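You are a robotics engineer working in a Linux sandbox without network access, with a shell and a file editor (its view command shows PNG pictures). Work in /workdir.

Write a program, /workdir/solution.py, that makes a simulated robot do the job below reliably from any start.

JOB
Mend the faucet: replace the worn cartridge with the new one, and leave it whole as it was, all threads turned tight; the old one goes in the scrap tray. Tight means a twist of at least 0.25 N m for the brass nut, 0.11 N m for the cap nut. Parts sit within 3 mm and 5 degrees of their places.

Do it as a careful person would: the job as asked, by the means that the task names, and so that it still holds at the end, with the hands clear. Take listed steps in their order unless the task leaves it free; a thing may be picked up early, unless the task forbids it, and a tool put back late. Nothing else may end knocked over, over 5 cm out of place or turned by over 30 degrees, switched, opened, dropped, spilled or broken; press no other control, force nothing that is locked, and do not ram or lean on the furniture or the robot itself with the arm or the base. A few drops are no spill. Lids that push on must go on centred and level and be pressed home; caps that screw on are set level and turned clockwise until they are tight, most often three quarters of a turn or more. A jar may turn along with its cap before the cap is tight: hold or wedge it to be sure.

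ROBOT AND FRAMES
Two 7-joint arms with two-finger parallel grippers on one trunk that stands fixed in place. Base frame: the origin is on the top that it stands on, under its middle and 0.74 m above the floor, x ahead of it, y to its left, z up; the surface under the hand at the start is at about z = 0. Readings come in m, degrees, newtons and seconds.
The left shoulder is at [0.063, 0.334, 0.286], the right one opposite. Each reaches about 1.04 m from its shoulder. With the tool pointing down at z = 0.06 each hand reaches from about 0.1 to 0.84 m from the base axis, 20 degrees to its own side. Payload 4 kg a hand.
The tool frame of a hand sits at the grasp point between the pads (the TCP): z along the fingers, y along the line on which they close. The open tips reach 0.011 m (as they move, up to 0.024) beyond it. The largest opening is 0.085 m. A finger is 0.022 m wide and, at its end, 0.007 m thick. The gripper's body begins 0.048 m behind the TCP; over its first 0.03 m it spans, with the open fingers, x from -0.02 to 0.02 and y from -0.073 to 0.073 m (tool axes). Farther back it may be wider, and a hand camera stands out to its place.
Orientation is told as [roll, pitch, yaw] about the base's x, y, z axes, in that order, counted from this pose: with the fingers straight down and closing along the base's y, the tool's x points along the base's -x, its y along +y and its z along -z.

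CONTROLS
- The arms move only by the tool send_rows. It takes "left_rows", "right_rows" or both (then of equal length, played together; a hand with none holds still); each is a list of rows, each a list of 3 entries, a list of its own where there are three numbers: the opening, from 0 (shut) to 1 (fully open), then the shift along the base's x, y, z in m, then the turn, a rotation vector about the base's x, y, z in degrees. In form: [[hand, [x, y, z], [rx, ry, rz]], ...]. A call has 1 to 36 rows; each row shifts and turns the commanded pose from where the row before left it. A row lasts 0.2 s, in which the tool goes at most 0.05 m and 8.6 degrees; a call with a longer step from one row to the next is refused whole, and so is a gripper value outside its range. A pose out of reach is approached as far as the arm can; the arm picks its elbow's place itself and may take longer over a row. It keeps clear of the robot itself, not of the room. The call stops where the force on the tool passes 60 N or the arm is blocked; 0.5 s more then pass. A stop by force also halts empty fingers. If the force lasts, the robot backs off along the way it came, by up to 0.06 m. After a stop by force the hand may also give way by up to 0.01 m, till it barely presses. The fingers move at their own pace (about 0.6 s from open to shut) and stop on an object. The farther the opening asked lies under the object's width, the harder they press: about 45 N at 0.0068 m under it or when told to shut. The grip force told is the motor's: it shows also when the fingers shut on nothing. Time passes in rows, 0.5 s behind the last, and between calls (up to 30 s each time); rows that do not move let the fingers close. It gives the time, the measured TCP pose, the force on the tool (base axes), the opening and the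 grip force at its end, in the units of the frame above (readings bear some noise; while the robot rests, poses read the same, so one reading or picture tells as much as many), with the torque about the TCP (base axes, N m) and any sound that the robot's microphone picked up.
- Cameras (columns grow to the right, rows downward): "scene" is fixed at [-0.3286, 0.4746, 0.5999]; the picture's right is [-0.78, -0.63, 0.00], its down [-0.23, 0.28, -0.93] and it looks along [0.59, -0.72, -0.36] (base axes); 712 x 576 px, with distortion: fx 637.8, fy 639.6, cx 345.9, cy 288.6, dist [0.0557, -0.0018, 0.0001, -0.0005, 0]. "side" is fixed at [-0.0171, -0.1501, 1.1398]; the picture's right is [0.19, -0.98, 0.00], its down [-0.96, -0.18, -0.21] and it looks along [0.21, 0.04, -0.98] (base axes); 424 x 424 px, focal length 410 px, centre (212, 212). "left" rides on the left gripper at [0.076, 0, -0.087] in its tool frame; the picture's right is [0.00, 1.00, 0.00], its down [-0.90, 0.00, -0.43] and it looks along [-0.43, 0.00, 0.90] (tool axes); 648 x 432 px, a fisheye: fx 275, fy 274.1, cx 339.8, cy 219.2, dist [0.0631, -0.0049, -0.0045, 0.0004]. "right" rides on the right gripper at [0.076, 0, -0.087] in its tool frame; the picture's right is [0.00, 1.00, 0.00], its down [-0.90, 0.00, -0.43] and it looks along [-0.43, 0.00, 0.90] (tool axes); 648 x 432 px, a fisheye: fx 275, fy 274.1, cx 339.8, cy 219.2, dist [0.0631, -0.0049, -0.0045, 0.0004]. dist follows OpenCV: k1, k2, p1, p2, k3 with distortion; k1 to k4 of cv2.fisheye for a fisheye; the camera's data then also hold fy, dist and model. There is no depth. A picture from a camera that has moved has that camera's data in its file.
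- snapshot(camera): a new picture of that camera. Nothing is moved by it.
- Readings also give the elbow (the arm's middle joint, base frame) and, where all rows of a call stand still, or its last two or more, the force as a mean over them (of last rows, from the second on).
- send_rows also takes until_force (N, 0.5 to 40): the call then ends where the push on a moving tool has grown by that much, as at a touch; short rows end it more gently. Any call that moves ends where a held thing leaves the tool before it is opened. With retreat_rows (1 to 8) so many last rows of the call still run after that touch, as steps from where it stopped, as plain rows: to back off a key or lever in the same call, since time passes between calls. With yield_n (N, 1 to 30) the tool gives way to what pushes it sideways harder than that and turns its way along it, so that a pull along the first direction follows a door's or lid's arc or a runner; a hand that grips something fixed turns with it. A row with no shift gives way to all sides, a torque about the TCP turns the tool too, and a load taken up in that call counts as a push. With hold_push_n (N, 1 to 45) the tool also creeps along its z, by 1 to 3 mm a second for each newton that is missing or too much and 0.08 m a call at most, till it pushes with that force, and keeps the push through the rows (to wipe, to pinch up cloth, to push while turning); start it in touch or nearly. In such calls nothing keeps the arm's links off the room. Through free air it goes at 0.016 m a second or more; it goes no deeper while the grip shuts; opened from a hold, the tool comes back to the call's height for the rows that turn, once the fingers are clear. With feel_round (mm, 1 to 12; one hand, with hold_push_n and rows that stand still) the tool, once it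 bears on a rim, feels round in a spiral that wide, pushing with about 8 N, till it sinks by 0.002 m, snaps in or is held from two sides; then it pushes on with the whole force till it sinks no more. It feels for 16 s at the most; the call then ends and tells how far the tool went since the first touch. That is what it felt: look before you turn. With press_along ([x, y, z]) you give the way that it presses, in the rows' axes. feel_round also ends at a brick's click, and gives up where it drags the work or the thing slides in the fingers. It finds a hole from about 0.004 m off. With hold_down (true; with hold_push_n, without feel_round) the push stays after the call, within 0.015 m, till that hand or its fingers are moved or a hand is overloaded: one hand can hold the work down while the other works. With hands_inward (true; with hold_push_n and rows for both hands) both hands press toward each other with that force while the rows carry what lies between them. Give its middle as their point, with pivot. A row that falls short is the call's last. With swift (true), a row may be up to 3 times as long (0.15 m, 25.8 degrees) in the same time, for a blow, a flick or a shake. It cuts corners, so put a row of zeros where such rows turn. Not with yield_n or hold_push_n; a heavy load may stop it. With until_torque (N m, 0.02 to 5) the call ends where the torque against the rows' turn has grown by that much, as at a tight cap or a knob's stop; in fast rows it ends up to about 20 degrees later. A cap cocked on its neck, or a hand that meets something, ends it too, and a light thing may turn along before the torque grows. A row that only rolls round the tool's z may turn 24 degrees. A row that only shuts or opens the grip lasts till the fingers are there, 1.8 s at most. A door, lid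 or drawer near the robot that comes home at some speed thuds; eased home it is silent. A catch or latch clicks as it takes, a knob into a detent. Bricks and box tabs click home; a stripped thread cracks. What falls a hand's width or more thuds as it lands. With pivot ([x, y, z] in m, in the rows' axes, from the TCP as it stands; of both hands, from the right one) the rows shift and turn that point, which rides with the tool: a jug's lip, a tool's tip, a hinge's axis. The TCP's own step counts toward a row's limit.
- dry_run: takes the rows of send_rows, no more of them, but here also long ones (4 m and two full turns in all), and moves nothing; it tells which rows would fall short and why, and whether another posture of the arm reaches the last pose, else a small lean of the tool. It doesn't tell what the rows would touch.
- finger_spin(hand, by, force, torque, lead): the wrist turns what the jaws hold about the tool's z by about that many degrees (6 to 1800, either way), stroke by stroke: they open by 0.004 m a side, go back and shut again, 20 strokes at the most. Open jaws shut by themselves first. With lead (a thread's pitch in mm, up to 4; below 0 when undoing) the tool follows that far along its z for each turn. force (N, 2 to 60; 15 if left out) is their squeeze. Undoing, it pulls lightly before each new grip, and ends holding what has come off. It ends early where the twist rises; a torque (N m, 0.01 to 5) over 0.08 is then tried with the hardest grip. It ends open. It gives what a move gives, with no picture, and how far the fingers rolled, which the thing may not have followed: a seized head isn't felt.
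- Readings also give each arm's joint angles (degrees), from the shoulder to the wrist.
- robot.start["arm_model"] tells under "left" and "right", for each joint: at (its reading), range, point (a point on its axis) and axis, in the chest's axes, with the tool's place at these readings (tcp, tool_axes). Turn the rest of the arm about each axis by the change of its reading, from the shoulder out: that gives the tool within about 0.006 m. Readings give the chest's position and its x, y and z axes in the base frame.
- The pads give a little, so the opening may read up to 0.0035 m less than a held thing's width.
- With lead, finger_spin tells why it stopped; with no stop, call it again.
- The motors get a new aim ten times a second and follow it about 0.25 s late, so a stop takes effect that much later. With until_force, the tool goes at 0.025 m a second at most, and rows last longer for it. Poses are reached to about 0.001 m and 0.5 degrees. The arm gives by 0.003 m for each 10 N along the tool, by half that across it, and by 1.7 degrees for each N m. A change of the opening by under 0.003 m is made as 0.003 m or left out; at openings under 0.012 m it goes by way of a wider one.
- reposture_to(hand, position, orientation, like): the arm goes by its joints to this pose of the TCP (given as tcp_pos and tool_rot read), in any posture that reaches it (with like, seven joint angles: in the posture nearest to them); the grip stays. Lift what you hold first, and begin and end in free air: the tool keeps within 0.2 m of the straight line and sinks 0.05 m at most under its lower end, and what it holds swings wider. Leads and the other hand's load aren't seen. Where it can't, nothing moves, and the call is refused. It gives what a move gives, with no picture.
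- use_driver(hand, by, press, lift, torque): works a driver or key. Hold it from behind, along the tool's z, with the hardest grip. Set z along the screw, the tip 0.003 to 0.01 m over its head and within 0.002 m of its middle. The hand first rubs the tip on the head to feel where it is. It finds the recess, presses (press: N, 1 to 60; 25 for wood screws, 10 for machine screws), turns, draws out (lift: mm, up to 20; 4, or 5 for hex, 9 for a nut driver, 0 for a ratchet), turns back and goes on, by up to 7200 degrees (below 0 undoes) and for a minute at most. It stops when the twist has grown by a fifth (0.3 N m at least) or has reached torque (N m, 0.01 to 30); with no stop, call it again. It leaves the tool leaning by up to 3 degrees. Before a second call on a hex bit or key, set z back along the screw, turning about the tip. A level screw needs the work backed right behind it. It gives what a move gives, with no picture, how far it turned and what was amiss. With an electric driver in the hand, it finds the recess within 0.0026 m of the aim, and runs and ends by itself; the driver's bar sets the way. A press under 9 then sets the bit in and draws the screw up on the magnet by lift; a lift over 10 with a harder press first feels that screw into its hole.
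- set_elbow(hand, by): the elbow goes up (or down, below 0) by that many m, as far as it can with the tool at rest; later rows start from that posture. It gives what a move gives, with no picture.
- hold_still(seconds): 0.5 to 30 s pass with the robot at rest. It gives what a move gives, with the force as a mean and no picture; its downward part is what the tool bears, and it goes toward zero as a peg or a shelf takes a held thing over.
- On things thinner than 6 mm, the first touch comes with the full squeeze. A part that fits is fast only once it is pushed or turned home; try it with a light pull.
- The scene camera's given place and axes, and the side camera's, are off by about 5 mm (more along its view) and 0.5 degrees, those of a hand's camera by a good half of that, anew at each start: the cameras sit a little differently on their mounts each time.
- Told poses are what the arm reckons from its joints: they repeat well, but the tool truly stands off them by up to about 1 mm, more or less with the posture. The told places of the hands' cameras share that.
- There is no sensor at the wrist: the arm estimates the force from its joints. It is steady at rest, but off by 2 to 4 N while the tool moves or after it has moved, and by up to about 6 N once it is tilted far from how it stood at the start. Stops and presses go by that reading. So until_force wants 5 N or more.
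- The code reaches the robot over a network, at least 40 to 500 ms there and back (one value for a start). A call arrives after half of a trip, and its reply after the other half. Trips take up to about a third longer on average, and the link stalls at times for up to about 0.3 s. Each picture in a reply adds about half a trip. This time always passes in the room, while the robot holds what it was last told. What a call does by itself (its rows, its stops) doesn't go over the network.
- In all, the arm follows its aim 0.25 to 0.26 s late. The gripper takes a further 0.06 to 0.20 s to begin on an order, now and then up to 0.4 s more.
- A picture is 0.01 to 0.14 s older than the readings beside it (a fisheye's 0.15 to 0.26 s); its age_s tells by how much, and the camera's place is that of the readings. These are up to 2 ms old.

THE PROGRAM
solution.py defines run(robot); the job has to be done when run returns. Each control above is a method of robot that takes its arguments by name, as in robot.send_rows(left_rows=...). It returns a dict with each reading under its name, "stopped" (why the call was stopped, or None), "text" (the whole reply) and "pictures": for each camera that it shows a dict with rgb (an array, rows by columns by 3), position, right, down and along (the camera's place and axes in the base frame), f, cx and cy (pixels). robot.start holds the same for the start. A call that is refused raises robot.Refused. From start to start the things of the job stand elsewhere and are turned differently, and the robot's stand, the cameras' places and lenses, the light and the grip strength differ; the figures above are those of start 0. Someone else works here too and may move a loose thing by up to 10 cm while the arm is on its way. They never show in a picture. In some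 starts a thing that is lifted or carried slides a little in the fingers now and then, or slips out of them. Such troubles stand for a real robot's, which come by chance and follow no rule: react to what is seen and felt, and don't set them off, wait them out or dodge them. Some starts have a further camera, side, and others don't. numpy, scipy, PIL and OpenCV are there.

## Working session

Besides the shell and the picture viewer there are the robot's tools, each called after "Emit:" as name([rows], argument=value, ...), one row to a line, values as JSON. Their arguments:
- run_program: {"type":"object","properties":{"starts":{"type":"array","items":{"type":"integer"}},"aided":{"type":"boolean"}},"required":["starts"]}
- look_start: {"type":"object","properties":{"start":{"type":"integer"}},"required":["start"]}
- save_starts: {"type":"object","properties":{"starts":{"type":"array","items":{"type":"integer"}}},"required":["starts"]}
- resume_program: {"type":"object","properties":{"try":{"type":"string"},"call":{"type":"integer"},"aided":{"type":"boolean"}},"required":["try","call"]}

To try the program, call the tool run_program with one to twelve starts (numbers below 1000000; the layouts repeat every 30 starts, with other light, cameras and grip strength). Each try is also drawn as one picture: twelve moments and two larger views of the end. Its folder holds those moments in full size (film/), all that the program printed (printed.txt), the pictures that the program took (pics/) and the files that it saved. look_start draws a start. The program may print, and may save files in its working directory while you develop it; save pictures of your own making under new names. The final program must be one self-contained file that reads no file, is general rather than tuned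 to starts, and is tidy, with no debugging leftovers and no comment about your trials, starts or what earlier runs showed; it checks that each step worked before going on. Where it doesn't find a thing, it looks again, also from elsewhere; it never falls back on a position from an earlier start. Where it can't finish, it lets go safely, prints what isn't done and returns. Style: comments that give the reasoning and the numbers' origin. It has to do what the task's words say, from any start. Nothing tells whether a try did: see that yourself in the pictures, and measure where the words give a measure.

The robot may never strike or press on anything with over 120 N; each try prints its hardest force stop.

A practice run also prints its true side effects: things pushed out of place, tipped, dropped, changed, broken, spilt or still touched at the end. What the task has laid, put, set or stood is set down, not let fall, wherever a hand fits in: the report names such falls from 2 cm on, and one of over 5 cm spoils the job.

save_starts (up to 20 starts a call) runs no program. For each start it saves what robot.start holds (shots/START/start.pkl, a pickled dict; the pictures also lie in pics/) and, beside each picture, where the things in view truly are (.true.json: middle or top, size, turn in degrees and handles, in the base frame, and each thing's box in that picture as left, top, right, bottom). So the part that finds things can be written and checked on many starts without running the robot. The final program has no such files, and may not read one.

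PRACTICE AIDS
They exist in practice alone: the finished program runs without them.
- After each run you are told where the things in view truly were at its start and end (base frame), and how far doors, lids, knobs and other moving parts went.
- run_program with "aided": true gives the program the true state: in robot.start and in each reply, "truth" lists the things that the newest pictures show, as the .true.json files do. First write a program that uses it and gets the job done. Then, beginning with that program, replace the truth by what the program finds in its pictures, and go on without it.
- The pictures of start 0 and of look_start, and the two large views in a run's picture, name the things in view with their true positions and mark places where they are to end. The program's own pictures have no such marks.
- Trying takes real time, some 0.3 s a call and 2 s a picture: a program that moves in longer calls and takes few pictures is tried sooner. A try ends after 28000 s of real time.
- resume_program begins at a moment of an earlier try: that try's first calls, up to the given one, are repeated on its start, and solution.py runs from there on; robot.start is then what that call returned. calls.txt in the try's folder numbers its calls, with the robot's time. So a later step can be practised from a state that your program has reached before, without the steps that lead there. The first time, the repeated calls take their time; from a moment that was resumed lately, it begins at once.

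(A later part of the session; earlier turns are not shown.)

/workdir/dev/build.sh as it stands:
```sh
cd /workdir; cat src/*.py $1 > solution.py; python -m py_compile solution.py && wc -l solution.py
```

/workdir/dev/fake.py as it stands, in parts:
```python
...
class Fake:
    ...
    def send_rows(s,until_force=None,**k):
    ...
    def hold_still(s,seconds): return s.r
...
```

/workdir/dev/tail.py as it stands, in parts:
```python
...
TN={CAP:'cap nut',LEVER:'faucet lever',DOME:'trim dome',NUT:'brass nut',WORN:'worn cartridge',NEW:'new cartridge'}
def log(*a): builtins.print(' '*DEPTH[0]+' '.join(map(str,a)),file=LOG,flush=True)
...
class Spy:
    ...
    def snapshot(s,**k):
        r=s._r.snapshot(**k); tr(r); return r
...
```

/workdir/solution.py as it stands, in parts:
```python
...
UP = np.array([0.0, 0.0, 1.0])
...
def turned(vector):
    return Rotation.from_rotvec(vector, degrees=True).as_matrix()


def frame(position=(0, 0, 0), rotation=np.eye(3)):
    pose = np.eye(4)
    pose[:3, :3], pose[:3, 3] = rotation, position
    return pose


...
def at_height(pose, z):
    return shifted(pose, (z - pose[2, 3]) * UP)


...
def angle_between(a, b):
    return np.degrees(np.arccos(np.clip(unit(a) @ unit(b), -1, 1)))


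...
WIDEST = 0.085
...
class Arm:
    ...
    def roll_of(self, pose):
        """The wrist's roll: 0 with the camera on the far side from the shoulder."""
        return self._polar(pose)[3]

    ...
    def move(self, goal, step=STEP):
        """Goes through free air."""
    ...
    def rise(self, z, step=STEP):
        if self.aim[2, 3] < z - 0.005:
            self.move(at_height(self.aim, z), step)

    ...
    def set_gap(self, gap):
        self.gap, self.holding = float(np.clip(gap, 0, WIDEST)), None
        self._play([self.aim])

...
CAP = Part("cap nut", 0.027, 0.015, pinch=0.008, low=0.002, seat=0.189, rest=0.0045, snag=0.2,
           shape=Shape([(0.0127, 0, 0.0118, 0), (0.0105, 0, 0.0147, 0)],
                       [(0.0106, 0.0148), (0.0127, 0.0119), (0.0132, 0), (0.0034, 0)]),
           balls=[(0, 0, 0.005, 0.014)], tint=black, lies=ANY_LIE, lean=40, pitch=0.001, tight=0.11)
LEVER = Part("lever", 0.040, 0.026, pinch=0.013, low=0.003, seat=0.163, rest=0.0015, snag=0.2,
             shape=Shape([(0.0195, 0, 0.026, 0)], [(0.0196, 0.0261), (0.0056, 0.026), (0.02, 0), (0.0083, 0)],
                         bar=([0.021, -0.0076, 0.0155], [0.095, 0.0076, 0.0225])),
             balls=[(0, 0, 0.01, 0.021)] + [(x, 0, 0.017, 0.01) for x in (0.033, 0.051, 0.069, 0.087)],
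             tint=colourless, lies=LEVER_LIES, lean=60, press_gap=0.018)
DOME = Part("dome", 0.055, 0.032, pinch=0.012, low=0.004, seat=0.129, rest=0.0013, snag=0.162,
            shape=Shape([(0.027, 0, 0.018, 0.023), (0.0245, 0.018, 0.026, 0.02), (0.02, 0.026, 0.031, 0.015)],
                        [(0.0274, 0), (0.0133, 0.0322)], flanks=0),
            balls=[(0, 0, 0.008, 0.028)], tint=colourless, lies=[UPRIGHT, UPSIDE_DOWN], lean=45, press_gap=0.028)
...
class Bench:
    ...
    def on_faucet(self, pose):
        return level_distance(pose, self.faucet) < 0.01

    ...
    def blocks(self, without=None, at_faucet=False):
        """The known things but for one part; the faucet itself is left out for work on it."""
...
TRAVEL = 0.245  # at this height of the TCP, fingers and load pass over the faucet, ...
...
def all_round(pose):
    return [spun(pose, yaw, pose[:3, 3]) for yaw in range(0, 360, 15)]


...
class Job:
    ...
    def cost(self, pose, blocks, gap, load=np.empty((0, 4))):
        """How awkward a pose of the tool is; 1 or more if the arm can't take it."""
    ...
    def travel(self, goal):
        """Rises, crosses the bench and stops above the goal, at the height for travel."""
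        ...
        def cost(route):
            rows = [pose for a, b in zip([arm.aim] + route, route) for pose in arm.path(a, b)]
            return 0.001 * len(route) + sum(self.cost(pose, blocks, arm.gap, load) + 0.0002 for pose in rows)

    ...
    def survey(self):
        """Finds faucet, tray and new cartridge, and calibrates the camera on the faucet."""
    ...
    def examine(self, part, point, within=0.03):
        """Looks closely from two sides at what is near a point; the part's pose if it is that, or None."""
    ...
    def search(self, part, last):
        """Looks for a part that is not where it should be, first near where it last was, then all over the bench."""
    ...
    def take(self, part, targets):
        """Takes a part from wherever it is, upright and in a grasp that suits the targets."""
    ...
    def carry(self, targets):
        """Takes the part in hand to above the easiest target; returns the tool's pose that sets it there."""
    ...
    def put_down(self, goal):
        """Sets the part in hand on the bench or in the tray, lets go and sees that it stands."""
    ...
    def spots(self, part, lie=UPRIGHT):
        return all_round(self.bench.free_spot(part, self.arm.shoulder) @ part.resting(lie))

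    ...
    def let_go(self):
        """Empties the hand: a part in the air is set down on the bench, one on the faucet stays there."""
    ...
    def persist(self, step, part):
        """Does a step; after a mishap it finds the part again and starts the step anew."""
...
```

Emit:
run_program(starts=[100,101,102,103,104,105,106,107,108,109,110,111])

```text
start 100: the program ran to its end; ended at 726 s after 272 calls; force stops 0; side effects: none; picture: runs/023_start100/film.png
truly, at the start (base frame, m): new cartridge middle [0.052, -0.16, 0.05], turned 26.0 degrees; trim dome middle [0.225, -0.2, 0.145], turned -90.0 degrees; faucet lever middle [0.225, -0.162, 0.176], turned -90.0 degrees; cap nut middle [0.225, -0.2, 0.197], turned -90.0 degrees; scrap top [0.265, -0.392, 0.004], turned -36.0 degrees; leaflet middle [0.472, 0.064, 0.133], turned -72.0 degrees; scrap tray middle [0.265, -0.392, 0.016], turned -36.0 degrees
truly, at the end (base frame, m): new cartridge middle [0.225, -0.2, 0.148], turned -35.0 degrees; trim dome middle [0.225, -0.2, 0.145], turned -86.0 degrees; faucet lever middle [0.226, -0.163, 0.176], turned -92.0 degrees; cap nut middle [0.225, -0.2, 0.197], turned -27.0 degrees; worn cartridge middle [0.266, -0.388, 0.054], turned -155.0 degrees; scrap top [0.265, -0.392, 0.004], turned -36.0 degrees; scrap tray middle [0.265, -0.392, 0.016], turned -36.0 degrees; leaflet middle [0.472, 0.064, 0.133], turned -72.0 degrees
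t=726 wall=2644 The faucet is mended.

start 101: the program ran to its end; ended at 656 s after 276 calls; force stops 0; side effects: none; picture: runs/023_start101/film.png
truly, at the start (base frame, m): new cartridge middle [0.413, -0.01, 0.05], turned -175.0 degrees; trim dome middle [0.325, 0.0, 0.145], turned -90.0 degrees; faucet lever middle [0.325, 0.038, 0.176], turned -90.0 degrees; cap nut middle [0.325, 0.0, 0.197], turned -90.0 degrees; scrap top [0.211, -0.197, 0.004], turned -108.0 degrees
truly, at the end (base frame, m): new cartridge middle [0.325, 0.0, 0.148], turned -161.0 degrees; trim dome middle [0.325, 0.0, 0.145], turned -87.0 degrees; faucet lever middle [0.324, 0.037, 0.176], turned -89.0 degrees; cap nut middle [0.325, 0.0, 0.197], turned -16.0 degrees; worn cartridge middle [0.215, -0.192, 0.054], turned -107.0 degrees; scrap top [0.211, -0.197, 0.004], turned -108.0 degrees; scrap tray middle [0.211, -0.197, 0.016], turned -108.0 degrees; leaflet middle [0.631, 0.176, 0.133], turned -90.0 degrees
t=656 wall=2364 The faucet is mended.

start 102: the program ran to its end; ended at 603 s after 276 calls; force stops 0; side effects: none; picture: runs/023_start102/film.png
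truly, at the start (base frame, m): new cartridge middle [0.207, 0.079, 0.05], turned -161.0 degrees; trim dome middle [0.325, 0.1, 0.145], turned -90.0 degrees; faucet lever middle [0.325, 0.138, 0.176], turned -90.0 degrees; cap nut middle [0.325, 0.1, 0.197], turned -90.0 degrees; scrap top [0.267, -0.193, 0.004], turned -96.0 degrees; scrap tray middle [0.267, -0.193, 0.016], turned -96.0 degrees
truly, at the end (base frame, m): new cartridge middle [0.325, 0.1, 0.148], turned -177.0 degrees; trim dome middle [0.325, 0.1, 0.145], turned -90.0 degrees; faucet lever middle [0.326, 0.137, 0.176], turned -91.0 degrees; cap nut middle [0.325, 0.1, 0.197], turned -25.0 degrees; worn cartridge middle [0.271, -0.188, 0.054], turned -171.0 degrees; scrap top [0.267, -0.193, 0.004], turned -96.0 degrees; scrap tray middle [0.267, -0.193, 0.016], turned -96.0 degrees
t=603 wall=2224 The faucet is mended.

start 103: the program ran to its end; ended at 763 s after 309 calls; force stops 0; side effects: none; picture: runs/023_start103/film.png
truly, at the start (base frame, m): new cartridge middle [0.21, -0.087, 0.05], turned 109.0 degrees; trim dome middle [0.275, 0.05, 0.145], turned -90.0 degrees; faucet lever middle [0.275, 0.088, 0.176], turned -90.0 degrees; cap nut middle [0.275, 0.05, 0.197], turned -90.0 degrees; scrap top [0.439, -0.119, 0.004], turned -70.0 degrees; leaflet middle [0.592, 0.222, 0.133], turned -104.0 degrees; scrap tray middle [0.439, -0.119, 0.016], turned -70.0 degrees
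truly, at the end (base frame, m): new cartridge middle [0.275, 0.05, 0.148], turned 108.0 degrees; trim dome middle [0.275, 0.05, 0.145], turned -104.0 degrees; faucet lever middle [0.277, 0.087, 0.176], turned -92.0 degrees; cap nut middle [0.275, 0.05, 0.197], turned -28.0 degrees; worn cartridge middle [0.439, -0.115, 0.054], turned -111.0 degrees; scrap top [0.439, -0.119, 0.004], turned -70.0 degrees; scrap tray middle [0.439, -0.119, 0.016], turned -70.0 degrees; leaflet middle [0.592, 0.222, 0.133], turned -104.0 degrees
t=763 wall=2709 The faucet is mended.

start 104: the program ran to its end; ended at 627 s after 272 calls; force stops 0; side effects: none; picture: runs/023_start104/film.png
truly, at the start (base frame, m): new cartridge middle [0.367, -0.211, 0.05], turned -103.0 degrees; trim dome middle [0.225, -0.2, 0.145], turned -90.0 degrees; faucet lever middle [0.225, -0.162, 0.176], turned -90.0 degrees; cap nut middle [0.225, -0.2, 0.197], turned -90.0 degrees; scrap top [0.407, -0.397, 0.004], turned -77.0 degrees; leaflet middle [0.504, 0.181, 0.133], turned -104.0 degrees
truly, at the end (base frame, m): new cartridge middle [0.225, -0.2, 0.148], turned -89.0 degrees; trim dome middle [0.225, -0.2, 0.145], turned -104.0 degrees; faucet lever middle [0.226, -0.163, 0.176], turned -91.0 degrees; cap nut middle [0.225, -0.2, 0.197], turned -27.0 degrees; worn cartridge middle [0.407, -0.391, 0.054], turned -138.0 degrees; scrap top [0.407, -0.397, 0.004], turned -77.0 degrees; scrap tray middle [0.407, -0.397, 0.016], turned -77.0 degrees
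t=627 wall=2228 The faucet is mended.

start 105: the program ran to its end; ended at 694 s after 292 calls; force stops 0; side effects: none; picture: runs/023_start105/film.png
truly, at the start (base frame, m): new cartridge middle [0.122, 0.047, 0.05], turned -25.0 degrees; trim dome middle [0.275, 0.15, 0.145], turned -90.0 degrees; faucet lever middle [0.275, 0.188, 0.176], turned -90.0 degrees; cap nut middle [0.275, 0.15, 0.197], turned -90.0 degrees; scrap top [0.333, -0.143, 0.004], turned -100.0 degrees; supply hose carton middle [0.65, -0.12, 0.038], turned -85.0 degrees; scrap tray middle [0.333, -0.143, 0.016], turned -100.0 degrees
truly, at the end (base frame, m): new cartridge middle [0.275, 0.15, 0.148], turned -41.0 degrees; trim dome middle [0.275, 0.15, 0.145], turned -90.0 degrees; faucet lever middle [0.276, 0.187, 0.176], turned -92.0 degrees; cap nut middle [0.275, 0.15, 0.197], turned -28.0 degrees; worn cartridge middle [0.331, -0.136, 0.054], turned -118.0 degrees; scrap top [0.333, -0.143, 0.004], turned -100.0 degrees; leaflet middle [0.547, 0.374, 0.133], turned -111.0 degrees; scrap tray middle [0.333, -0.143, 0.016], turned -100.0 degrees
t=694 wall=2458 The faucet is mended.

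start 106: the program ran to its end; ended at 629 s after 281 calls; force stops 0; side effects: none; picture: runs/023_start106/film.png
truly, at the start (base frame, m): new cartridge middle [0.169, -0.16, 0.05], turned 118.0 degrees; trim dome middle [0.225, -0.05, 0.145], turned -90.0 degrees; faucet lever middle [0.225, -0.012, 0.176], turned -90.0 degrees; cap nut middle [0.225, -0.05, 0.197], turned -90.0 degrees; scrap top [0.301, -0.235, 0.004], turned -59.0 degrees; scrap tray middle [0.301, -0.235, 0.016], turned -59.0 degrees; leaflet middle [0.477, 0.281, 0.133], turned -93.0 degrees; supply hose carton middle [0.6, -0.32, 0.038], turned -85.0 degrees
truly, at the end (base frame, m): new cartridge middle [0.225, -0.05, 0.148], turned 118.0 degrees; trim dome middle [0.225, -0.05, 0.145], turned -86.0 degrees; faucet lever middle [0.225, -0.013, 0.176], turned -91.0 degrees; cap nut middle [0.225, -0.05, 0.197], turned -25.0 degrees; worn cartridge middle [0.302, -0.231, 0.054], turned -120.0 degrees; scrap top [0.301, -0.235, 0.004], turned -59.0 degrees; scrap tray middle [0.301, -0.235, 0.016], turned -59.0 degrees; leaflet middle [0.477, 0.281, 0.133], turned -93.0 degrees
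t=629 wall=2230 The faucet is mended.

start 107: the program ran to its end; ended at 635 s after 290 calls; force stops 0; side effects: none; picture: runs/023_start107/film.png
truly, at the start (base frame, m): new cartridge middle [0.28, -0.317, 0.05], turned -168.0 degrees; trim dome middle [0.325, -0.1, 0.145], turned -90.0 degrees; faucet lever middle [0.325, -0.062, 0.176], turned -90.0 degrees; cap nut middle [0.325, -0.1, 0.197], turned -90.0 degrees; scrap top [0.5, -0.31, 0.004], turned -61.0 degrees
truly, at the end (base frame, m): new cartridge middle [0.325, -0.1, 0.148], turned -124.0 degrees; trim dome middle [0.325, -0.1, 0.145], turned -89.0 degrees; faucet lever middle [0.326, -0.063, 0.176], turned -91.0 degrees; cap nut middle [0.325, -0.1, 0.197], turned -26.0 degrees; worn cartridge middle [0.5, -0.303, 0.054], turned -134.0 degrees; scrap top [0.5, -0.31, 0.004], turned -61.0 degrees; scrap tray middle [0.5, -0.31, 0.016], turned -61.0 degrees
t=635 wall=2252 The faucet is mended.

start 108: the program ran to its end; ended at 599 s after 277 calls; force stops 0; side effects: none; picture: runs/023_start108/film.png
truly, at the start (base frame, m): new cartridge middle [0.414, -0.077, 0.05], turned 104.0 degrees; trim dome middle [0.275, -0.05, 0.145], turned -90.0 degrees; faucet lever middle [0.275, -0.012, 0.176], turned -90.0 degrees; cap nut middle [0.275, -0.05, 0.197], turned -90.0 degrees; scrap top [0.232, -0.322, 0.004], turned -102.0 degrees; leaflet middle [0.612, 0.212, 0.133], turned -101.0 degrees; scrap tray middle [0.232, -0.322, 0.016], turned -102.0 degrees
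truly, at the end (base frame, m): new cartridge middle [0.275, -0.05, 0.148], turned 118.0 degrees; trim dome middle [0.275, -0.05, 0.145], turned -106.0 degrees; faucet lever middle [0.276, -0.013, 0.176], turned -91.0 degrees; cap nut middle [0.275, -0.05, 0.197], turned -29.0 degrees; worn cartridge middle [0.234, -0.316, 0.054], turned 138.0 degrees; scrap top [0.232, -0.322, 0.004], turned -102.0 degrees; scrap tray middle [0.232, -0.322, 0.016], turned -102.0 degrees
t=599 wall=2206 The faucet is mended.

start 109: the program ran to its end; ended at 722 s after 280 calls; force stops 0; side effects: none; picture: runs/023_start109/film.png
truly, at the start (base frame, m): new cartridge middle [0.175, 0.028, 0.05], turned -162.0 degrees; trim dome middle [0.325, 0.1, 0.145], turned -90.0 degrees; faucet lever middle [0.325, 0.138, 0.176], turned -90.0 degrees; cap nut middle [0.325, 0.1, 0.197], turned -90.0 degrees; scrap top [0.473, -0.135, 0.004], turned -109.0 degrees; scrap tray middle [0.473, -0.135, 0.016], turned -109.0 degrees; supply hose carton middle [0.7, -0.17, 0.038], turned -85.0 degrees
truly, at the end (base frame, m): new cartridge middle [0.325, 0.1, 0.148], turned -177.0 degrees; trim dome middle [0.325, 0.1, 0.145], turned -89.0 degrees; faucet lever middle [0.326, 0.137, 0.176], turned -91.0 degrees; cap nut middle [0.325, 0.1, 0.197], turned -25.0 degrees; worn cartridge middle [0.474, -0.131, 0.054], turned -123.0 degrees; scrap top [0.473, -0.135, 0.004], turned -109.0 degrees; scrap tray middle [0.473, -0.135, 0.016], turned -109.0 degrees
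t=722 wall=2623 The faucet is mended.

start 110: the program ran to its end; ended at 653 s after 277 calls; force stops 0; side effects: none; picture: runs/023_start110/film.png
truly, at the start (base frame, m): new cartridge middle [0.199, 0.061, 0.05], turned -113.0 degrees; trim dome middle [0.325, 0.1, 0.145], turned -90.0 degrees; faucet lever middle [0.325, 0.138, 0.176], turned -90.0 degrees; cap nut middle [0.325, 0.1, 0.197], turned -90.0 degrees; scrap top [0.423, -0.137, 0.004], turned -80.0 degrees; leaflet middle [0.644, 0.282, 0.133], turned -74.0 degrees; scrap tray middle [0.423, -0.137, 0.016], turned -80.0 degrees; supply hose carton middle [0.7, -0.17, 0.038], turned -85.0 degrees
truly, at the end (base frame, m): new cartridge middle [0.325, 0.1, 0.148], turned -128.0 degrees; trim dome middle [0.325, 0.1, 0.145], turned -120.0 degrees; faucet lever middle [0.326, 0.137, 0.176], turned -92.0 degrees; cap nut middle [0.325, 0.1, 0.197], turned -25.0 degrees; worn cartridge middle [0.421, -0.132, 0.054], turned -122.0 degrees; scrap top [0.423, -0.137, 0.004], turned -80.0 degrees; scrap tray middle [0.423, -0.137, 0.016], turned -80.0 degrees; leaflet middle [0.644, 0.282, 0.133], turned -74.0 degrees
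t=653 wall=2586 The faucet is mended.

start 111: the program ran to its end; ended at 632 s after 290 calls; force stops 0; side effects: none; picture: runs/023_start111/film.png
truly, at the start (base frame, m): new cartridge middle [0.174, -0.051, 0.05], turned 8.0 degrees; trim dome middle [0.275, 0.05, 0.145], turned -90.0 degrees; faucet lever middle [0.275, 0.088, 0.176], turned -90.0 degrees; cap nut middle [0.275, 0.05, 0.197], turned -90.0 degrees; scrap top [0.4, -0.104, 0.004], turned -78.0 degrees; leaflet middle [0.543, 0.303, 0.133], turned -82.0 degrees; scrap tray middle [0.4, -0.104, 0.016], turned -78.0 degrees
truly, at the end (base frame, m): new cartridge middle [0.275, 0.05, 0.148], turned 8.0 degrees; trim dome middle [0.275, 0.05, 0.145], turned 179.0 degrees; faucet lever middle [0.275, 0.088, 0.176], turned -90.0 degrees; cap nut middle [0.275, 0.05, 0.197], turned -24.0 degrees; worn cartridge middle [0.402, -0.1, 0.054], turned -123.0 degrees; scrap top [0.4, -0.104, 0.004], turned -78.0 degrees; scrap tray middle [0.4, -0.104, 0.016], turned -78.0 degrees; leaflet middle [0.543, 0.303, 0.133], turned -82.0 degrees
t=632 wall=2363 dome: something is in its way | The faucet is mended.
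```

```bash
cd /workdir; for s in 62 63 65 66 67 69; do echo == $s; grep "find_in_hand cap\|find_in_hand brass\|END cap\|END brass" runs/014_start$s/log.txt | sed 's/ d \[.*TRUE/ TRUE/' | cut -c1-110; done; grep -n -B12 -A25 "in its way" runs/023_start111/log.txt | cut -c1-200
```

```text
== 62
  find_in_hand cap nut TRUE [0.361, -0.482] yaw -86.0 tilt 0 z [0.221, 0.237] (0.1s)
  find_in_hand brass nut TRUE [0.451, -0.512] yaw -86.0 tilt 0 z [0.224, 0.242] (0.1s)
   find_in_hand brass nut TRUE [0.325, -0.1] yaw -9.0 tilt 0 z [0.222, 0.24] (0.1s)
   find_in_hand cap nut TRUE [0.325, -0.1] yaw -26.0 tilt 0 z [0.22, 0.235] (0.1s)
END cap nut TRUE [0.325, -0.1] yaw -26.0 tilt 0 z [0.189, 0.204]
END brass nut TRUE [0.325, -0.1] yaw -19.0 tilt 0 z [0.13, 0.148]
== 63
  find_in_hand cap nut TRUE [0.261, 0.15] yaw -10.0 tilt 1 z [0.221, 0.236] (0.1s)
  find_in_hand brass nut TRUE [0.321, 0.08] yaw -26.0 tilt 0 z [0.223, 0.242] (0.1s)
   find_in_hand brass nut TRUE [0.225, -0.15] yaw -42.0 tilt 0 z [0.222, 0.24] (0.1s)
   find_in_hand cap nut TRUE [0.225, -0.15] yaw -25.0 tilt 0 z [0.218, 0.234] (0.1s)
END cap nut TRUE [0.225, -0.15] yaw -26.0 tilt 0 z [0.189, 0.204]
END brass nut TRUE [0.225, -0.15] yaw -50.0 tilt 0 z [0.13, 0.148]
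== 65
  find_in_hand cap nut TRUE [0.449, -0.08] yaw -55.0 tilt 0 z [0.221, 0.236] (0.1s)
  find_in_hand brass nut TRUE [0.45, -0.16] yaw -70.0 tilt 0 z [0.22, 0.238] (0.1s)
   find_in_hand brass nut TRUE [0.325, 0.1] yaw -40.0 tilt 0 z [0.221, 0.239] (0.1s)
   find_in_hand cap nut TRUE [0.324, 0.101] yaw -25.0 tilt 0 z [0.218, 0.233] (0.1s)
END cap nut TRUE [0.325, 0.1] yaw -26.0 tilt 0 z [0.189, 0.204]
END brass nut TRUE [0.325, 0.1] yaw -45.0 tilt 0 z [0.13, 0.148]
== 66
  find_in_hand cap nut TRUE [0.381, -0.17] yaw -55.0 tilt 0 z [0.222, 0.237] (0.1s)
  find_in_hand brass nut TRUE [0.401, -0.269] yaw -70.0 tilt 0 z [0.224, 0.242] (0.1s)
   find_in_hand brass nut TRUE [0.225, -0.101] yaw -27.0 tilt 0 z [0.221, 0.24] (0.1s)
   find_in_hand cap nut TRUE [0.225, -0.101] yaw -28.0 tilt 0 z [0.22, 0.235] (0.1s)
END cap nut TRUE [0.225, -0.1] yaw -28.0 tilt 0 z [0.189, 0.204]
END brass nut TRUE [0.225, -0.1] yaw -34.0 tilt 0 z [0.13, 0.148]
== 67
  find_in_hand cap nut TRUE [0.48, -0.171] yaw -40.0 tilt 0 z [0.221, 0.236] (0.1s)
  find_in_hand brass nut TRUE [0.35, -0.489] yaw -97.0 tilt 1 z [0.221, 0.239] (0.1s)
   find_in_hand brass nut TRUE [0.325, -0.1] yaw -20.0 tilt 0 z [0.222, 0.24] (0.1s)
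   find_in_hand cap nut TRUE [0.325, -0.101] yaw -25.0 tilt 0 z [0.219, 0.234] (0.1s)
END cap nut TRUE [0.325, -0.1] yaw -26.0 tilt 0 z [0.189, 0.204]
END brass nut TRUE [0.325, -0.1] yaw -28.0 tilt 0 z [0.13, 0.148]
== 69
  find_in_hand cap nut TRUE [0.421, -0.39] yaw -59.0 tilt 0 z [0.221, 0.236] (0.1s)
  find_in_hand brass nut TRUE [0.32, 0.02] yaw -1.0 tilt 0 z [0.221, 0.239] (0.1s)
   find_in_hand brass nut TRUE [0.275, -0.25] yaw -31.0 tilt 0 z [0.222, 0.24] (0.1s)
   find_in_hand cap nut TRUE [0.275, -0.25] yaw -30.0 tilt 0 z [0.219, 0.234] (0.1s)
END cap nut TRUE [0.275, -0.25] yaw -31.0 tilt 0 z [0.189, 0.204]
END brass nut TRUE [0.275, -0.25] yaw -38.0 tilt 0 z [0.13, 0.148]
94-   CLOSE_ON dome
95-    t 174.9 [275.6, 50.1, 153.8] e [0.2, 0.2, 0.9] [-0.2, -0.1, -119.6] F [1.5, 0.1, 1.2] Tz -0.04 op 0.0748 g 0.1 j [78, 28, 26, 102, -15, 53, 14] 
96-    t 176.2 [275.5, 50.2, 154.0] e [0.1, 0.3, 1.1] [-0.2, -0.1, -119.6] F [1.3, 0.3, 1.6] Tz -0.07 op 0.0544 g 42.9 j [78, 28, 26, 102, -15, 53, 15] 
97-   t 178.2 [275.3, 50.2, 173.7] e [-0.1, 0.3, 0.8] [-0.2, -0.1, -119.6] F [0.6, 0.8, -1.5] Tz -0.05 op 0.0544 g 42.9 j [80, 27, 28, 101, -15, 56, 14]  heard: pop
98- CARRY
99-  t 179.6 [276.1, 49.7, 246.1] e [0.7, -0.2, 1.1] [-0.2, -0.1, -119.6] F [1.2, 0.2, -1.1] Tz -0.23 op 0.0544 g 42.6 j [80, 22, 28, 93, -11, 68, 11] 
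100-  t 181.6 [320.2, -119.8, 244.9] e [0.2, 0.2, -0.1] [0.2, 0.1, -74.5] F [0.0, 1.0, -0.5] Tz -0.06 op 0.0537 g 43.0 j [62, 8, 26, 111, -4, 62, 72] 
101-  SHOT 13
102-  find_in_hand dome d [-0.1, 0.0, -2.1] [0.0, -1.1, -0.0] share 0.79 [320.6, -120.0, 223.2] yaw 135.0 tilt 1.0  (0.1s)
103- PUT_DOWN
104-  t 184.0 [319.5, -120.1, 61.4] e [-0.5, -0.0, -0.4] [0.2, 1.2, -74.5] F [0.6, -0.9, -1.9] Tz -0.13 op 0.0537 g 42.5 j [51, 29, 17, 128, -21, 26, 89] 
105-  t 185.3 [320.9, -119.8, 55.1] e [0.9, 0.3, 39.3] [0.2, 1.2, -74.6] F [-0.8, -1.2, -0.2] Tz -0.01 op 0.0537 g 43.0 j [50, 30, 16, 128, -22, 25, 89] r4: TOUCH
106:PRINT dome: something is in its way
107-LET_GO
108- CARRY
109-  t 187.4 [320.2, -119.3, 245.2] e [0.2, 0.8, 0.2] [0.2, 1.2, -74.5] F [1.0, -1.6, -1.0] Tz -0.09 op 0.0537 g 42.4 j [58, 7, 23, 111, -4, 61, 72] 
110-  t 192.1 [400.0, 20.2, 244.9] e [0.0, 0.2, -0.1] [0.0, 1.1, 135.5] F [-0.6, -1.3, -0.6] Tz -0.04 op 0.0537 g 43.0 j [77, 33, 52, 84, -25, 75, -68] 
111-  SHOT 14
112-  find_in_hand dome d [-0.1, 0.0, 0.3] [0.0, 0.3, -0.0] share 0.82 [400.1, 20.5, 223.0] yaw -15.0 tilt 0.3  (0.1s)
113- PUT_DOWN
114-  t 194.5 [400.1, 19.6, 61.4] e [0.0, -0.3, -0.7] [0.2, 0.7, 135.5] F [0.3, -1.8, 1.2] Tz -0.01 op 0.0537 g 42.6 j [72, 47, 43, 98, -39, 52, -58] 
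115-  t 197.6 [400.0, 20.2, 23.1] e [-0.1, 0.3, 7.0] [0.1, 0.5, 135.6] F [-0.1, -1.0, 1.1] Tz -0.02 op 0.0537 g 43.2 j [70, 50, 40, 99, -42, 47, -55] r13: TOUCH
116-  t 198.7 [400.0, 20.2, 23.1] e [-0.1, 0.3, 0.0] [0.1, 0.5, 135.6] F [-0.3, -0.8, 0.5] Tz -0.01 op 0.0748 g 0.1 j [70, 50, 40, 99, -42, 47, -55] 
117-  t 200.1 [400.1, 20.2, 69.8] e [0.0, 0.3, -0.2] [0.0, 0.5, 135.6] F [0.3, 0.4, -1.3] Tz -0.18 op 0.0748 g 0.1 j [72, 46, 43, 97, -38, 52, -58] 
118-  SHOT 15
119-  find_loose dome [399.8, 20.7, 0.0] yaw -0.0 tilt 0.0 share 0.82  views 1 lies 1 pts 529 (0.2s)
120- t 201.3 [400.1, 20.1, 69.5] e [0.0, 0.2, -0.5] [0.1, 0.5, 135.6] F [0.2, 0.5, -1.3] Tz -0.17 op 0.0853 g 0.1 j [72, 46, 43, 97, -38, 52, -58] 
121- t 203.9 [399.7, 20.2, 244.7] e [-0.4, 0.3, -0.3] [0.0, 0.5, 135.6] F [-0.4, -0.4, -2.0] Tz -0.08 op 0.0853 g 0.1 j [76, 33, 51, 84, -25, 75, -68] 
122-REMOVE dome
123-REMOVE brass nut
124- TAKE brass nut
125-  TAKE_OFF brass nut
126-   t 206.2 [399.9, 20.2, 244.6] e [-0.2, 0.3, -0.4] [0.0, 0.5, 135.6] F [-1.2, 0.0, -1.5] Tz 0.01 op 0.0853 g 0.2 j [50, 27, 6, 83, -3, 70, -88] 
127-   t 208.0 [274.8, 50.2, 244.9] e [-0.6, 0.3, -0.1] [0.1, -0.4, 97.6] F [1.0, -0.3, -1.0] Tz 0.01 op 0.0673 g 0.1 j [69, 20, 12, 93, -5, 66, -138] 
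128-   CLOSE_ON brass nut
129-    t 212.6 [274.7, 50.7, 152.8] e [-0.7, 0.8, -0.5] [0.2, -0.4, 97.7] F [1.2, 0.5, 1.2] Tz 0.0 op 0.0673 g 0.1 j [68, 27, 11, 102, -7, 51, -136] 
130-    t 213.7 [275.0, 50.8, 153.1] e [-0.4, 0.9, -0.2] [0.2, -0.4, 97.7] F [1.2, 0.4, 0.9] Tz 0.03 op 0.0473 g 43.1 j [68, 27, 11, 102, -7, 51, -136] 
131-   UNSCREW brass nut
```

```bash
cd /workdir; sh dev/build.sh; cp solution.py bak/solution_023.py; cp -r src bak/src_023; cat > dev/drop5.py <<'E'

# ======== parts are let fall from a leaning hand till they land badly, and have to be stood up again ========
def _run(robot):
    job=Job(robot); job.survey(); arm=job.arm; b=job.bench; rng=np.random.default_rng(int(abs(b.faucet[0,3])*1e7))
    def truth(part):
        robot.snapshot(camera='right'); return TRUTH.get(TN[part],{})
    for part in (CAP,LEVER,DOME):
        job.persist(job.take_off_test,part); done=0
        try:
            for attempt in range(4 if part in TESTED else 0):
                if not arm.holding: job.take(part,job.spots(part))
                goal=job.carry(job.spots(part)); z=rng.uniform(0.09,0.12)
                if part is LEVER and attempt==0:
                    try: arm.move(at_height(goal,z)@frame(rotation=turned([rng.choice([-55,55]),0,0]))); arm.move(at_height(goal,TRAVEL))
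                    except Trouble as e: NOTES.append('oor'); log('OOR',e)
                    job.travel(goal)
                C=[at_height(p,z)@frame(rotation=turned(v)) for p in all_round(goal) for v in (([-50,0,0],[50,0,0]) if part is LEVER else ([0,-65,0],))]
                pose=min(C,key=lambda p:job.cost(p,b.blocks(part),WIDEST)+job.cost(at_height(p,TRAVEL),b.blocks(part),WIDEST)+(abs(arm.roll_of(p))>140)+1e-4*abs(arm.roll_of(p)-arm.roll_of(goal))+rng.uniform(0,0.003))
                job.travel(pose); arm.move(pose)
                log('DROP',part.name); w=(arm.holding+0.008)/WIDEST; v=[*rng.normal(0,0.003,2),0]; r=[*rng.normal(0,1,2),0]
                arm.reply=robot.send_rows(right_rows=[[arm.gap/WIDEST,v,r]]+[[w,v,r]]*3); arm.aim=arm.pose; arm.holding=None; arm.set_gap(WIDEST); robot.hold_still(seconds=1.5); arm.rise(TRAVEL); job.travel(goal)
                t=truth(part); tilt=t.get('tilt',90)
                if tilt<30 and attempt<3:
                    b.places[part]=frame([*t['centre'][:2],0]); place=job.examine(part,b.places[part][:3,3],0.05)
                    if place is not None: b.places[part]=place; NOTES.append('up'); continue
                b.places[part]=job.search(part,arm.pose); seen=angle_between(b.places[part][:3,2],UP)
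                NOTES.append('%s %s seen %.0f'%(part.name[:3],TRUTH.get(TN[part],{}).get('tilt'),seen))
                job.persist(lambda p:job.take(p,job.spots(p)),part)
                NOTES.append('=>%s'%truth(part).get('tilt')); done+=1
                if done>=1: break
            if not arm.holding: job.take(part,job.spots(part))
            job.put_down(job.carry(job.spots(part)))
        except Trouble as e:
            NOTES.append('FAILED %s: %s'%(part.name,e)); job.let_go()
            if b.on_faucet(b.places[part]): b.places[part]=frame([2,2,0])
    job.let_go()
Job.take_off_test=lambda s,p:s.take(p,s.spots(p))
TESTED=(LEVER,DOME)
WALL[1]=2700
_to=Job.turn_over
def turn_over(s,part):
    _to(s,part); NOTES.append('T%.0f'%angle_between(s.bench.places[part][:3,2],UP))
Job.turn_over=turn_over
E
sh dev/build.sh "dev/tail.py dev/drop5.py"
```

```text
1703 solution.py
1822 solution.py
```

Emit:
run_program(starts=[0,2,3,5,7,8,9,12,17,19], aided=true)

```text
start 0: the program ran to its end; ended at 427 s after 192 calls; force stops 0; side effects: none; picture: runs/024_start0/film.png
truly, at the start (base frame, m): new cartridge middle [0.089, -0.229, 0.05], turned 107.0 degrees; trim dome middle [0.275, -0.2, 0.145], turned -90.0 degrees; faucet lever middle [0.275, -0.162, 0.176], turned -90.0 degrees; cap nut middle [0.275, -0.2, 0.197], turned -90.0 degrees; scrap top [0.376, -0.348, 0.004], turned -123.0 degrees; leaflet middle [0.554, -0.003, 0.133], turned -79.0 degrees; scrap tray middle [0.376, -0.348, 0.016], turned -123.0 degrees
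truly, at the end (base frame, m): new cartridge middle [0.089, -0.229, 0.05], turned 107.0 degrees; brass nut middle [0.275, -0.2, 0.139], turned -90.0 degrees; trim dome middle [0.28, -0.58, 0.016], turned 25.0 degrees; faucet lever middle [0.379, -0.522, 0.013], turned 132.0 degrees; cap nut middle [0.24, 0.1, 0.008], turned 7.0 degrees; worn cartridge middle [0.275, -0.2, 0.148], turned -90.0 degrees; scrap top [0.376, -0.348, 0.004], turned -123.0 degrees; scrap tray middle [0.376, -0.348, 0.016], turned -123.0 degrees; supply hose carton middle [0.65, -0.47, 0.038], turned -85.0 degrees
t=427 wall=1471 oor | FAILED lever: the right arm was stopped: the pose is out of reach | dom 180 seen 180 | dome: the right arm was stopped: stopped in row 7 (right hand): the arm was blocked; the commanded pose is now | T0 | =>0

start 2: the program ran to its end; ended at 813 s after 314 calls; force stops 0; side effects: none; picture: runs/024_start2/film.png
truly, at the start (base frame, m): new cartridge middle [0.457, -0.095, 0.05], turned 6.0 degrees; trim dome middle [0.325, -0.1, 0.145], turned -90.0 degrees; faucet lever middle [0.325, -0.062, 0.176], turned -90.0 degrees; cap nut middle [0.325, -0.1, 0.197], turned -90.0 degrees; scrap top [0.357, -0.332, 0.004], turned -91.0 degrees; scrap tray middle [0.357, -0.332, 0.016], turned -91.0 degrees
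truly, at the end (base frame, m): new cartridge middle [0.457, -0.095, 0.05], turned 6.0 degrees; brass nut middle [0.325, -0.1, 0.139], turned -90.0 degrees; trim dome middle [0.487, -0.328, 0.016], turned -155.0 degrees; faucet lever middle [0.47, -0.508, 0.013], turned 105.0 degrees; cap nut middle [0.36, -0.48, 0.008], turned -85.0 degrees; worn cartridge middle [0.325, -0.1, 0.148], turned -90.0 degrees; scrap top [0.357, -0.332, 0.004], turned -91.0 degrees; scrap tray middle [0.357, -0.332, 0.016], turned -91.0 degrees; supply hose carton middle [0.7, -0.37, 0.038], turned -85.0 degrees; leaflet middle [0.635, 0.055, 0.133], turned -79.0 degrees
t=810 wall=2708 up | lev 90 seen 90 | T90 | T0 | =>0 | CRASH RuntimeError('wall guard')

start 3: the program ran to its end; ended at 745 s after 266 calls; force stops 0; side effects: none; picture: runs/024_start3/film.png
truly, at the start (base frame, m): new cartridge middle [0.166, -0.375, 0.05], turned 156.0 degrees; trim dome middle [0.225, -0.15, 0.145], turned -90.0 degrees; faucet lever middle [0.225, -0.112, 0.176], turned -90.0 degrees; cap nut middle [0.225, -0.15, 0.197], turned -90.0 degrees; scrap top [0.402, -0.3, 0.004], turned -86.0 degrees; leaflet middle [0.533, 0.112, 0.133], turned -101.0 degrees; supply hose carton middle [0.6, -0.42, 0.038], turned -85.0 degrees; scrap tray middle [0.402, -0.3, 0.016], turned -86.0 degrees
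truly, at the end (base frame, m): new cartridge middle [0.166, -0.375, 0.05], turned 156.0 degrees; brass nut middle [0.225, -0.15, 0.139], turned -90.0 degrees; trim dome middle [0.34, -0.57, 0.016], turned -65.0 degrees; faucet lever middle [0.325, -0.482, 0.013], turned 22.0 degrees; cap nut middle [0.29, 0.14, 0.008], turned -11.0 degrees; scrap top [0.402, -0.3, 0.004], turned -86.0 degrees; scrap tray middle [0.402, -0.3, 0.016], turned -86.0 degrees; supply hose carton middle [0.6, -0.42, 0.038], turned -85.0 degrees
t=745 wall=2370 lev 180 seen 180 | T180 | T11 | =>11 | dom 180 seen 180 | dome: the right arm was stopped: stopped in row 5 (right hand): the arm was blocked (forearm on something outs | dome: the right arm was stopped: stopped in row 3 (right hand): the arm was blocked (forearm on something outs | dome: the fingers shut to 40 mm, not on it | =>0

start 5: the program ran to its end; ended at 678 s after 292 calls; force stops 0; side effects: none; picture: runs/024_start5/film.png
truly, at the start (base frame, m): new cartridge middle [0.283, -0.001, 0.05], turned 162.0 degrees; trim dome middle [0.325, 0.1, 0.145], turned -90.0 degrees; faucet lever middle [0.325, 0.138, 0.176], turned -90.0 degrees; cap nut middle [0.325, 0.1, 0.197], turned -90.0 degrees; scrap top [0.326, -0.153, 0.004], turned -79.0 degrees; leaflet middle [0.628, 0.248, 0.133], turned -85.0 degrees; scrap tray middle [0.326, -0.153, 0.016], turned -79.0 degrees
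truly, at the end (base frame, m): new cartridge middle [0.283, -0.001, 0.05], turned 162.0 degrees; brass nut middle [0.325, 0.1, 0.139], turned -90.0 degrees; trim dome middle [0.461, -0.16, 0.016], turned -115.0 degrees; faucet lever middle [0.451, -0.287, 0.013], turned 76.0 degrees; cap nut middle [0.457, -0.054, 0.008], turned -63.0 degrees; worn cartridge middle [0.325, 0.1, 0.148], turned -90.0 degrees; scrap top [0.326, -0.153, 0.004], turned -79.0 degrees; scrap tray middle [0.326, -0.153, 0.016], turned -79.0 degrees; supply hose carton middle [0.718, -0.178, 0.038], turned -84.0 degrees
t=678 wall=2202 lev 180 seen 180 | T11 | =>10 | dom 64 seen 180 | T180 | T180 | T180 | T0 | =>0

start 7: the program ran to its end; ended at 720 s after 301 calls; force stops 0; side effects: none; picture: runs/024_start7/film.png
truly, at the start (base frame, m): new cartridge middle [0.217, -0.103, 0.05], turned 168.0 degrees; trim dome middle [0.325, -0.1, 0.145], turned -90.0 degrees; faucet lever middle [0.325, -0.062, 0.176], turned -90.0 degrees; cap nut middle [0.325, -0.1, 0.197], turned -90.0 degrees; scrap top [0.319, -0.324, 0.004], turned -156.0 degrees; leaflet middle [0.62, 0.212, 0.133], turned -90.0 degrees; scrap tray middle [0.319, -0.324, 0.016], turned -156.0 degrees
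truly, at the end (base frame, m): new cartridge middle [0.217, -0.103, 0.05], turned 168.0 degrees; brass nut middle [0.325, -0.1, 0.139], turned -90.0 degrees; trim dome middle [0.409, -0.43, 0.016], turned 132.0 degrees; faucet lever middle [0.452, -0.296, 0.01], turned 93.0 degrees; cap nut middle [0.48, -0.171, 0.008], turned -40.0 degrees; worn cartridge middle [0.325, -0.1, 0.148], turned -90.0 degrees; scrap top [0.318, -0.324, 0.004], turned -156.0 degrees; scrap tray middle [0.318, -0.324, 0.016], turned -156.0 degrees; supply hose carton middle [0.7, -0.37, 0.038], turned -85.0 degrees
t=720 wall=2294 up | up | up | lev 180 seen 180 | T180 | T0 | =>0 | dom 176 seen 180 | T0 | =>0

start 8: the program ran to its end; ended at 733 s after 303 calls; force stops 0; side effects: none; picture: runs/024_start8/film.png
truly, at the start (base frame, m): new cartridge middle [0.404, -0.218, 0.05], turned 168.0 degrees; trim dome middle [0.275, -0.25, 0.145], turned -90.0 degrees; faucet lever middle [0.275, -0.212, 0.176], turned -90.0 degrees; cap nut middle [0.275, -0.25, 0.197], turned -90.0 degrees; scrap top [0.296, -0.548, 0.004], turned -65.0 degrees; leaflet middle [0.546, 0.057, 0.133], turned -92.0 degrees; scrap tray middle [0.296, -0.548, 0.016], turned -65.0 degrees
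truly, at the end (base frame, m): new cartridge middle [0.404, -0.218, 0.05], turned 168.0 degrees; brass nut middle [0.275, -0.25, 0.139], turned -90.0 degrees; trim dome middle [0.412, -0.48, 0.016], turned -11.0 degrees; faucet lever middle [0.267, 0.024, 0.013], turned 134.0 degrees; cap nut middle [0.39, -0.39, 0.008], turned -60.0 degrees; worn cartridge middle [0.275, -0.25, 0.148], turned -90.0 degrees; scrap top [0.296, -0.548, 0.004], turned -65.0 degrees; scrap tray middle [0.296, -0.548, 0.016], turned -65.0 degrees; supply hose carton middle [0.65, -0.52, 0.038], turned -85.0 degrees
t=733 wall=2414 lev 180 seen 180 | T180 | lever: the right arm was stopped: stopped in row 7 (right hand): the arm was blocked; the commanded pose is no | lever: the fingers shut to 25 mm, not on it | T0 | =>0 | dom 64 seen 180 | dome: it slipped out of the fingers | dome: the right arm was stopped: stopped in row 7 (right hand): the arm was blocked; the commanded pose is now | T0 | =>0

start 9: the program ran to its end; ended at 396 s after 165 calls; force stops 0; side effects: none; picture: runs/024_start9/film.png
truly, at the start (base frame, m): new cartridge middle [0.261, -0.366, 0.05], turned 79.0 degrees; trim dome middle [0.275, -0.25, 0.145], turned -90.0 degrees; faucet lever middle [0.275, -0.212, 0.176], turned -90.0 degrees; cap nut middle [0.275, -0.25, 0.197], turned -90.0 degrees; scrap top [0.316, -0.524, 0.004], turned -87.0 degrees; leaflet middle [0.544, -0.034, 0.133], turned -86.0 degrees; scrap tray middle [0.316, -0.524, 0.016], turned -87.0 degrees
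truly, at the end (base frame, m): 
t=396 wall=1302 lev 180 seen 180 | T180 | T11 | =>10 | FAILED lever: it slipped out of the fingers | dom 64 seen 180 | dome: the hand can't stand it up as it lies | FAILED dome: the hand can't stand it up as it lies

start 12: the program ran to its end; ended at 674 s after 292 calls; force stops 1, the hardest at 60 N; side effects: none; picture: runs/024_start12/film.png
truly, at the start (base frame, m): new cartridge middle [0.207, 0.079, 0.05], turned -161.0 degrees; trim dome middle [0.325, 0.1, 0.145], turned -90.0 degrees; faucet lever middle [0.325, 0.138, 0.176], turned -90.0 degrees; cap nut middle [0.325, 0.1, 0.197], turned -90.0 degrees; scrap top [0.267, -0.193, 0.004], turned -96.0 degrees; scrap tray middle [0.267, -0.193, 0.016], turned -96.0 degrees
truly, at the end (base frame, m): new cartridge middle [0.207, 0.079, 0.05], turned -161.0 degrees; brass nut middle [0.325, 0.1, 0.139], turned -90.0 degrees; trim dome middle [0.46, -0.12, 0.016], turned -118.0 degrees; faucet lever middle [0.498, -0.012, 0.013], turned 119.0 degrees; cap nut middle [0.38, -0.06, 0.008], turned -40.0 degrees; worn cartridge middle [0.325, 0.1, 0.148], turned -90.0 degrees; scrap top [0.267, -0.193, 0.004], turned -96.0 degrees; scrap tray middle [0.267, -0.193, 0.016], turned -96.0 degrees; supply hose carton middle [0.72, -0.176, 0.038], turned -88.0 degrees
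t=674 wall=2178 oor | up | lev 180 seen 180 | T180 | T0 | =>0 | dom 180 seen 180 | T180 | dome: it slipped out of the fingers | T0 | =>0

start 17: the program ran to its end; ended at 633 s after 250 calls; force stops 0; side effects: none; picture: runs/024_start17/film.png
truly, at the start (base frame, m): new cartridge middle [0.28, -0.317, 0.05], turned -168.0 degrees; trim dome middle [0.325, -0.1, 0.145], turned -90.0 degrees; faucet lever middle [0.325, -0.062, 0.176], turned -90.0 degrees; cap nut middle [0.325, -0.1, 0.197], turned -90.0 degrees; scrap top [0.5, -0.31, 0.004], turned -61.0 degrees; scrap tray middle [0.5, -0.31, 0.016], turned -61.0 degrees
truly, at the end (base frame, m): new cartridge middle [0.271, -0.315, 0.05], turned -169.0 degrees; brass nut middle [0.325, -0.1, 0.139], turned -90.0 degrees; trim dome middle [0.4, -0.42, 0.016], turned 132.0 degrees; faucet lever middle [0.451, -0.083, 0.013], turned 60.0 degrees; cap nut middle [0.49, -0.14, 0.008], turned -41.0 degrees; worn cartridge middle [0.325, -0.1, 0.148], turned -90.0 degrees; scrap top [0.501, -0.31, 0.004], turned -60.0 degrees; scrap tray middle [0.501, -0.31, 0.016], turned -60.0 degrees; supply hose carton middle [0.7, -0.37, 0.038], turned -85.0 degrees
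t=633 wall=2118 lev 90 seen 90 | T90 | T90 | T11 | =>10 | dom 180 seen 180 | T0 | =>0

start 19: the program ran to its end; ended at 844 s after 343 calls; force stops 0; side effects: none; picture: runs/024_start19/film.png
truly, at the start (base frame, m): new cartridge middle [0.175, 0.028, 0.05], turned -162.0 degrees; trim dome middle [0.325, 0.1, 0.145], turned -90.0 degrees; faucet lever middle [0.325, 0.138, 0.176], turned -90.0 degrees; cap nut middle [0.325, 0.1, 0.197], turned -90.0 degrees; scrap top [0.473, -0.135, 0.004], turned -109.0 degrees; scrap tray middle [0.473, -0.135, 0.016], turned -109.0 degrees
truly, at the end (base frame, m): 
t=841 wall=2701 lev 180 seen 180 | T180 | T11 | =>11 | dom 63 seen 180 | T180 | T180 | T180 | T180 | T180 | CRASH RuntimeError('wall guard')
```

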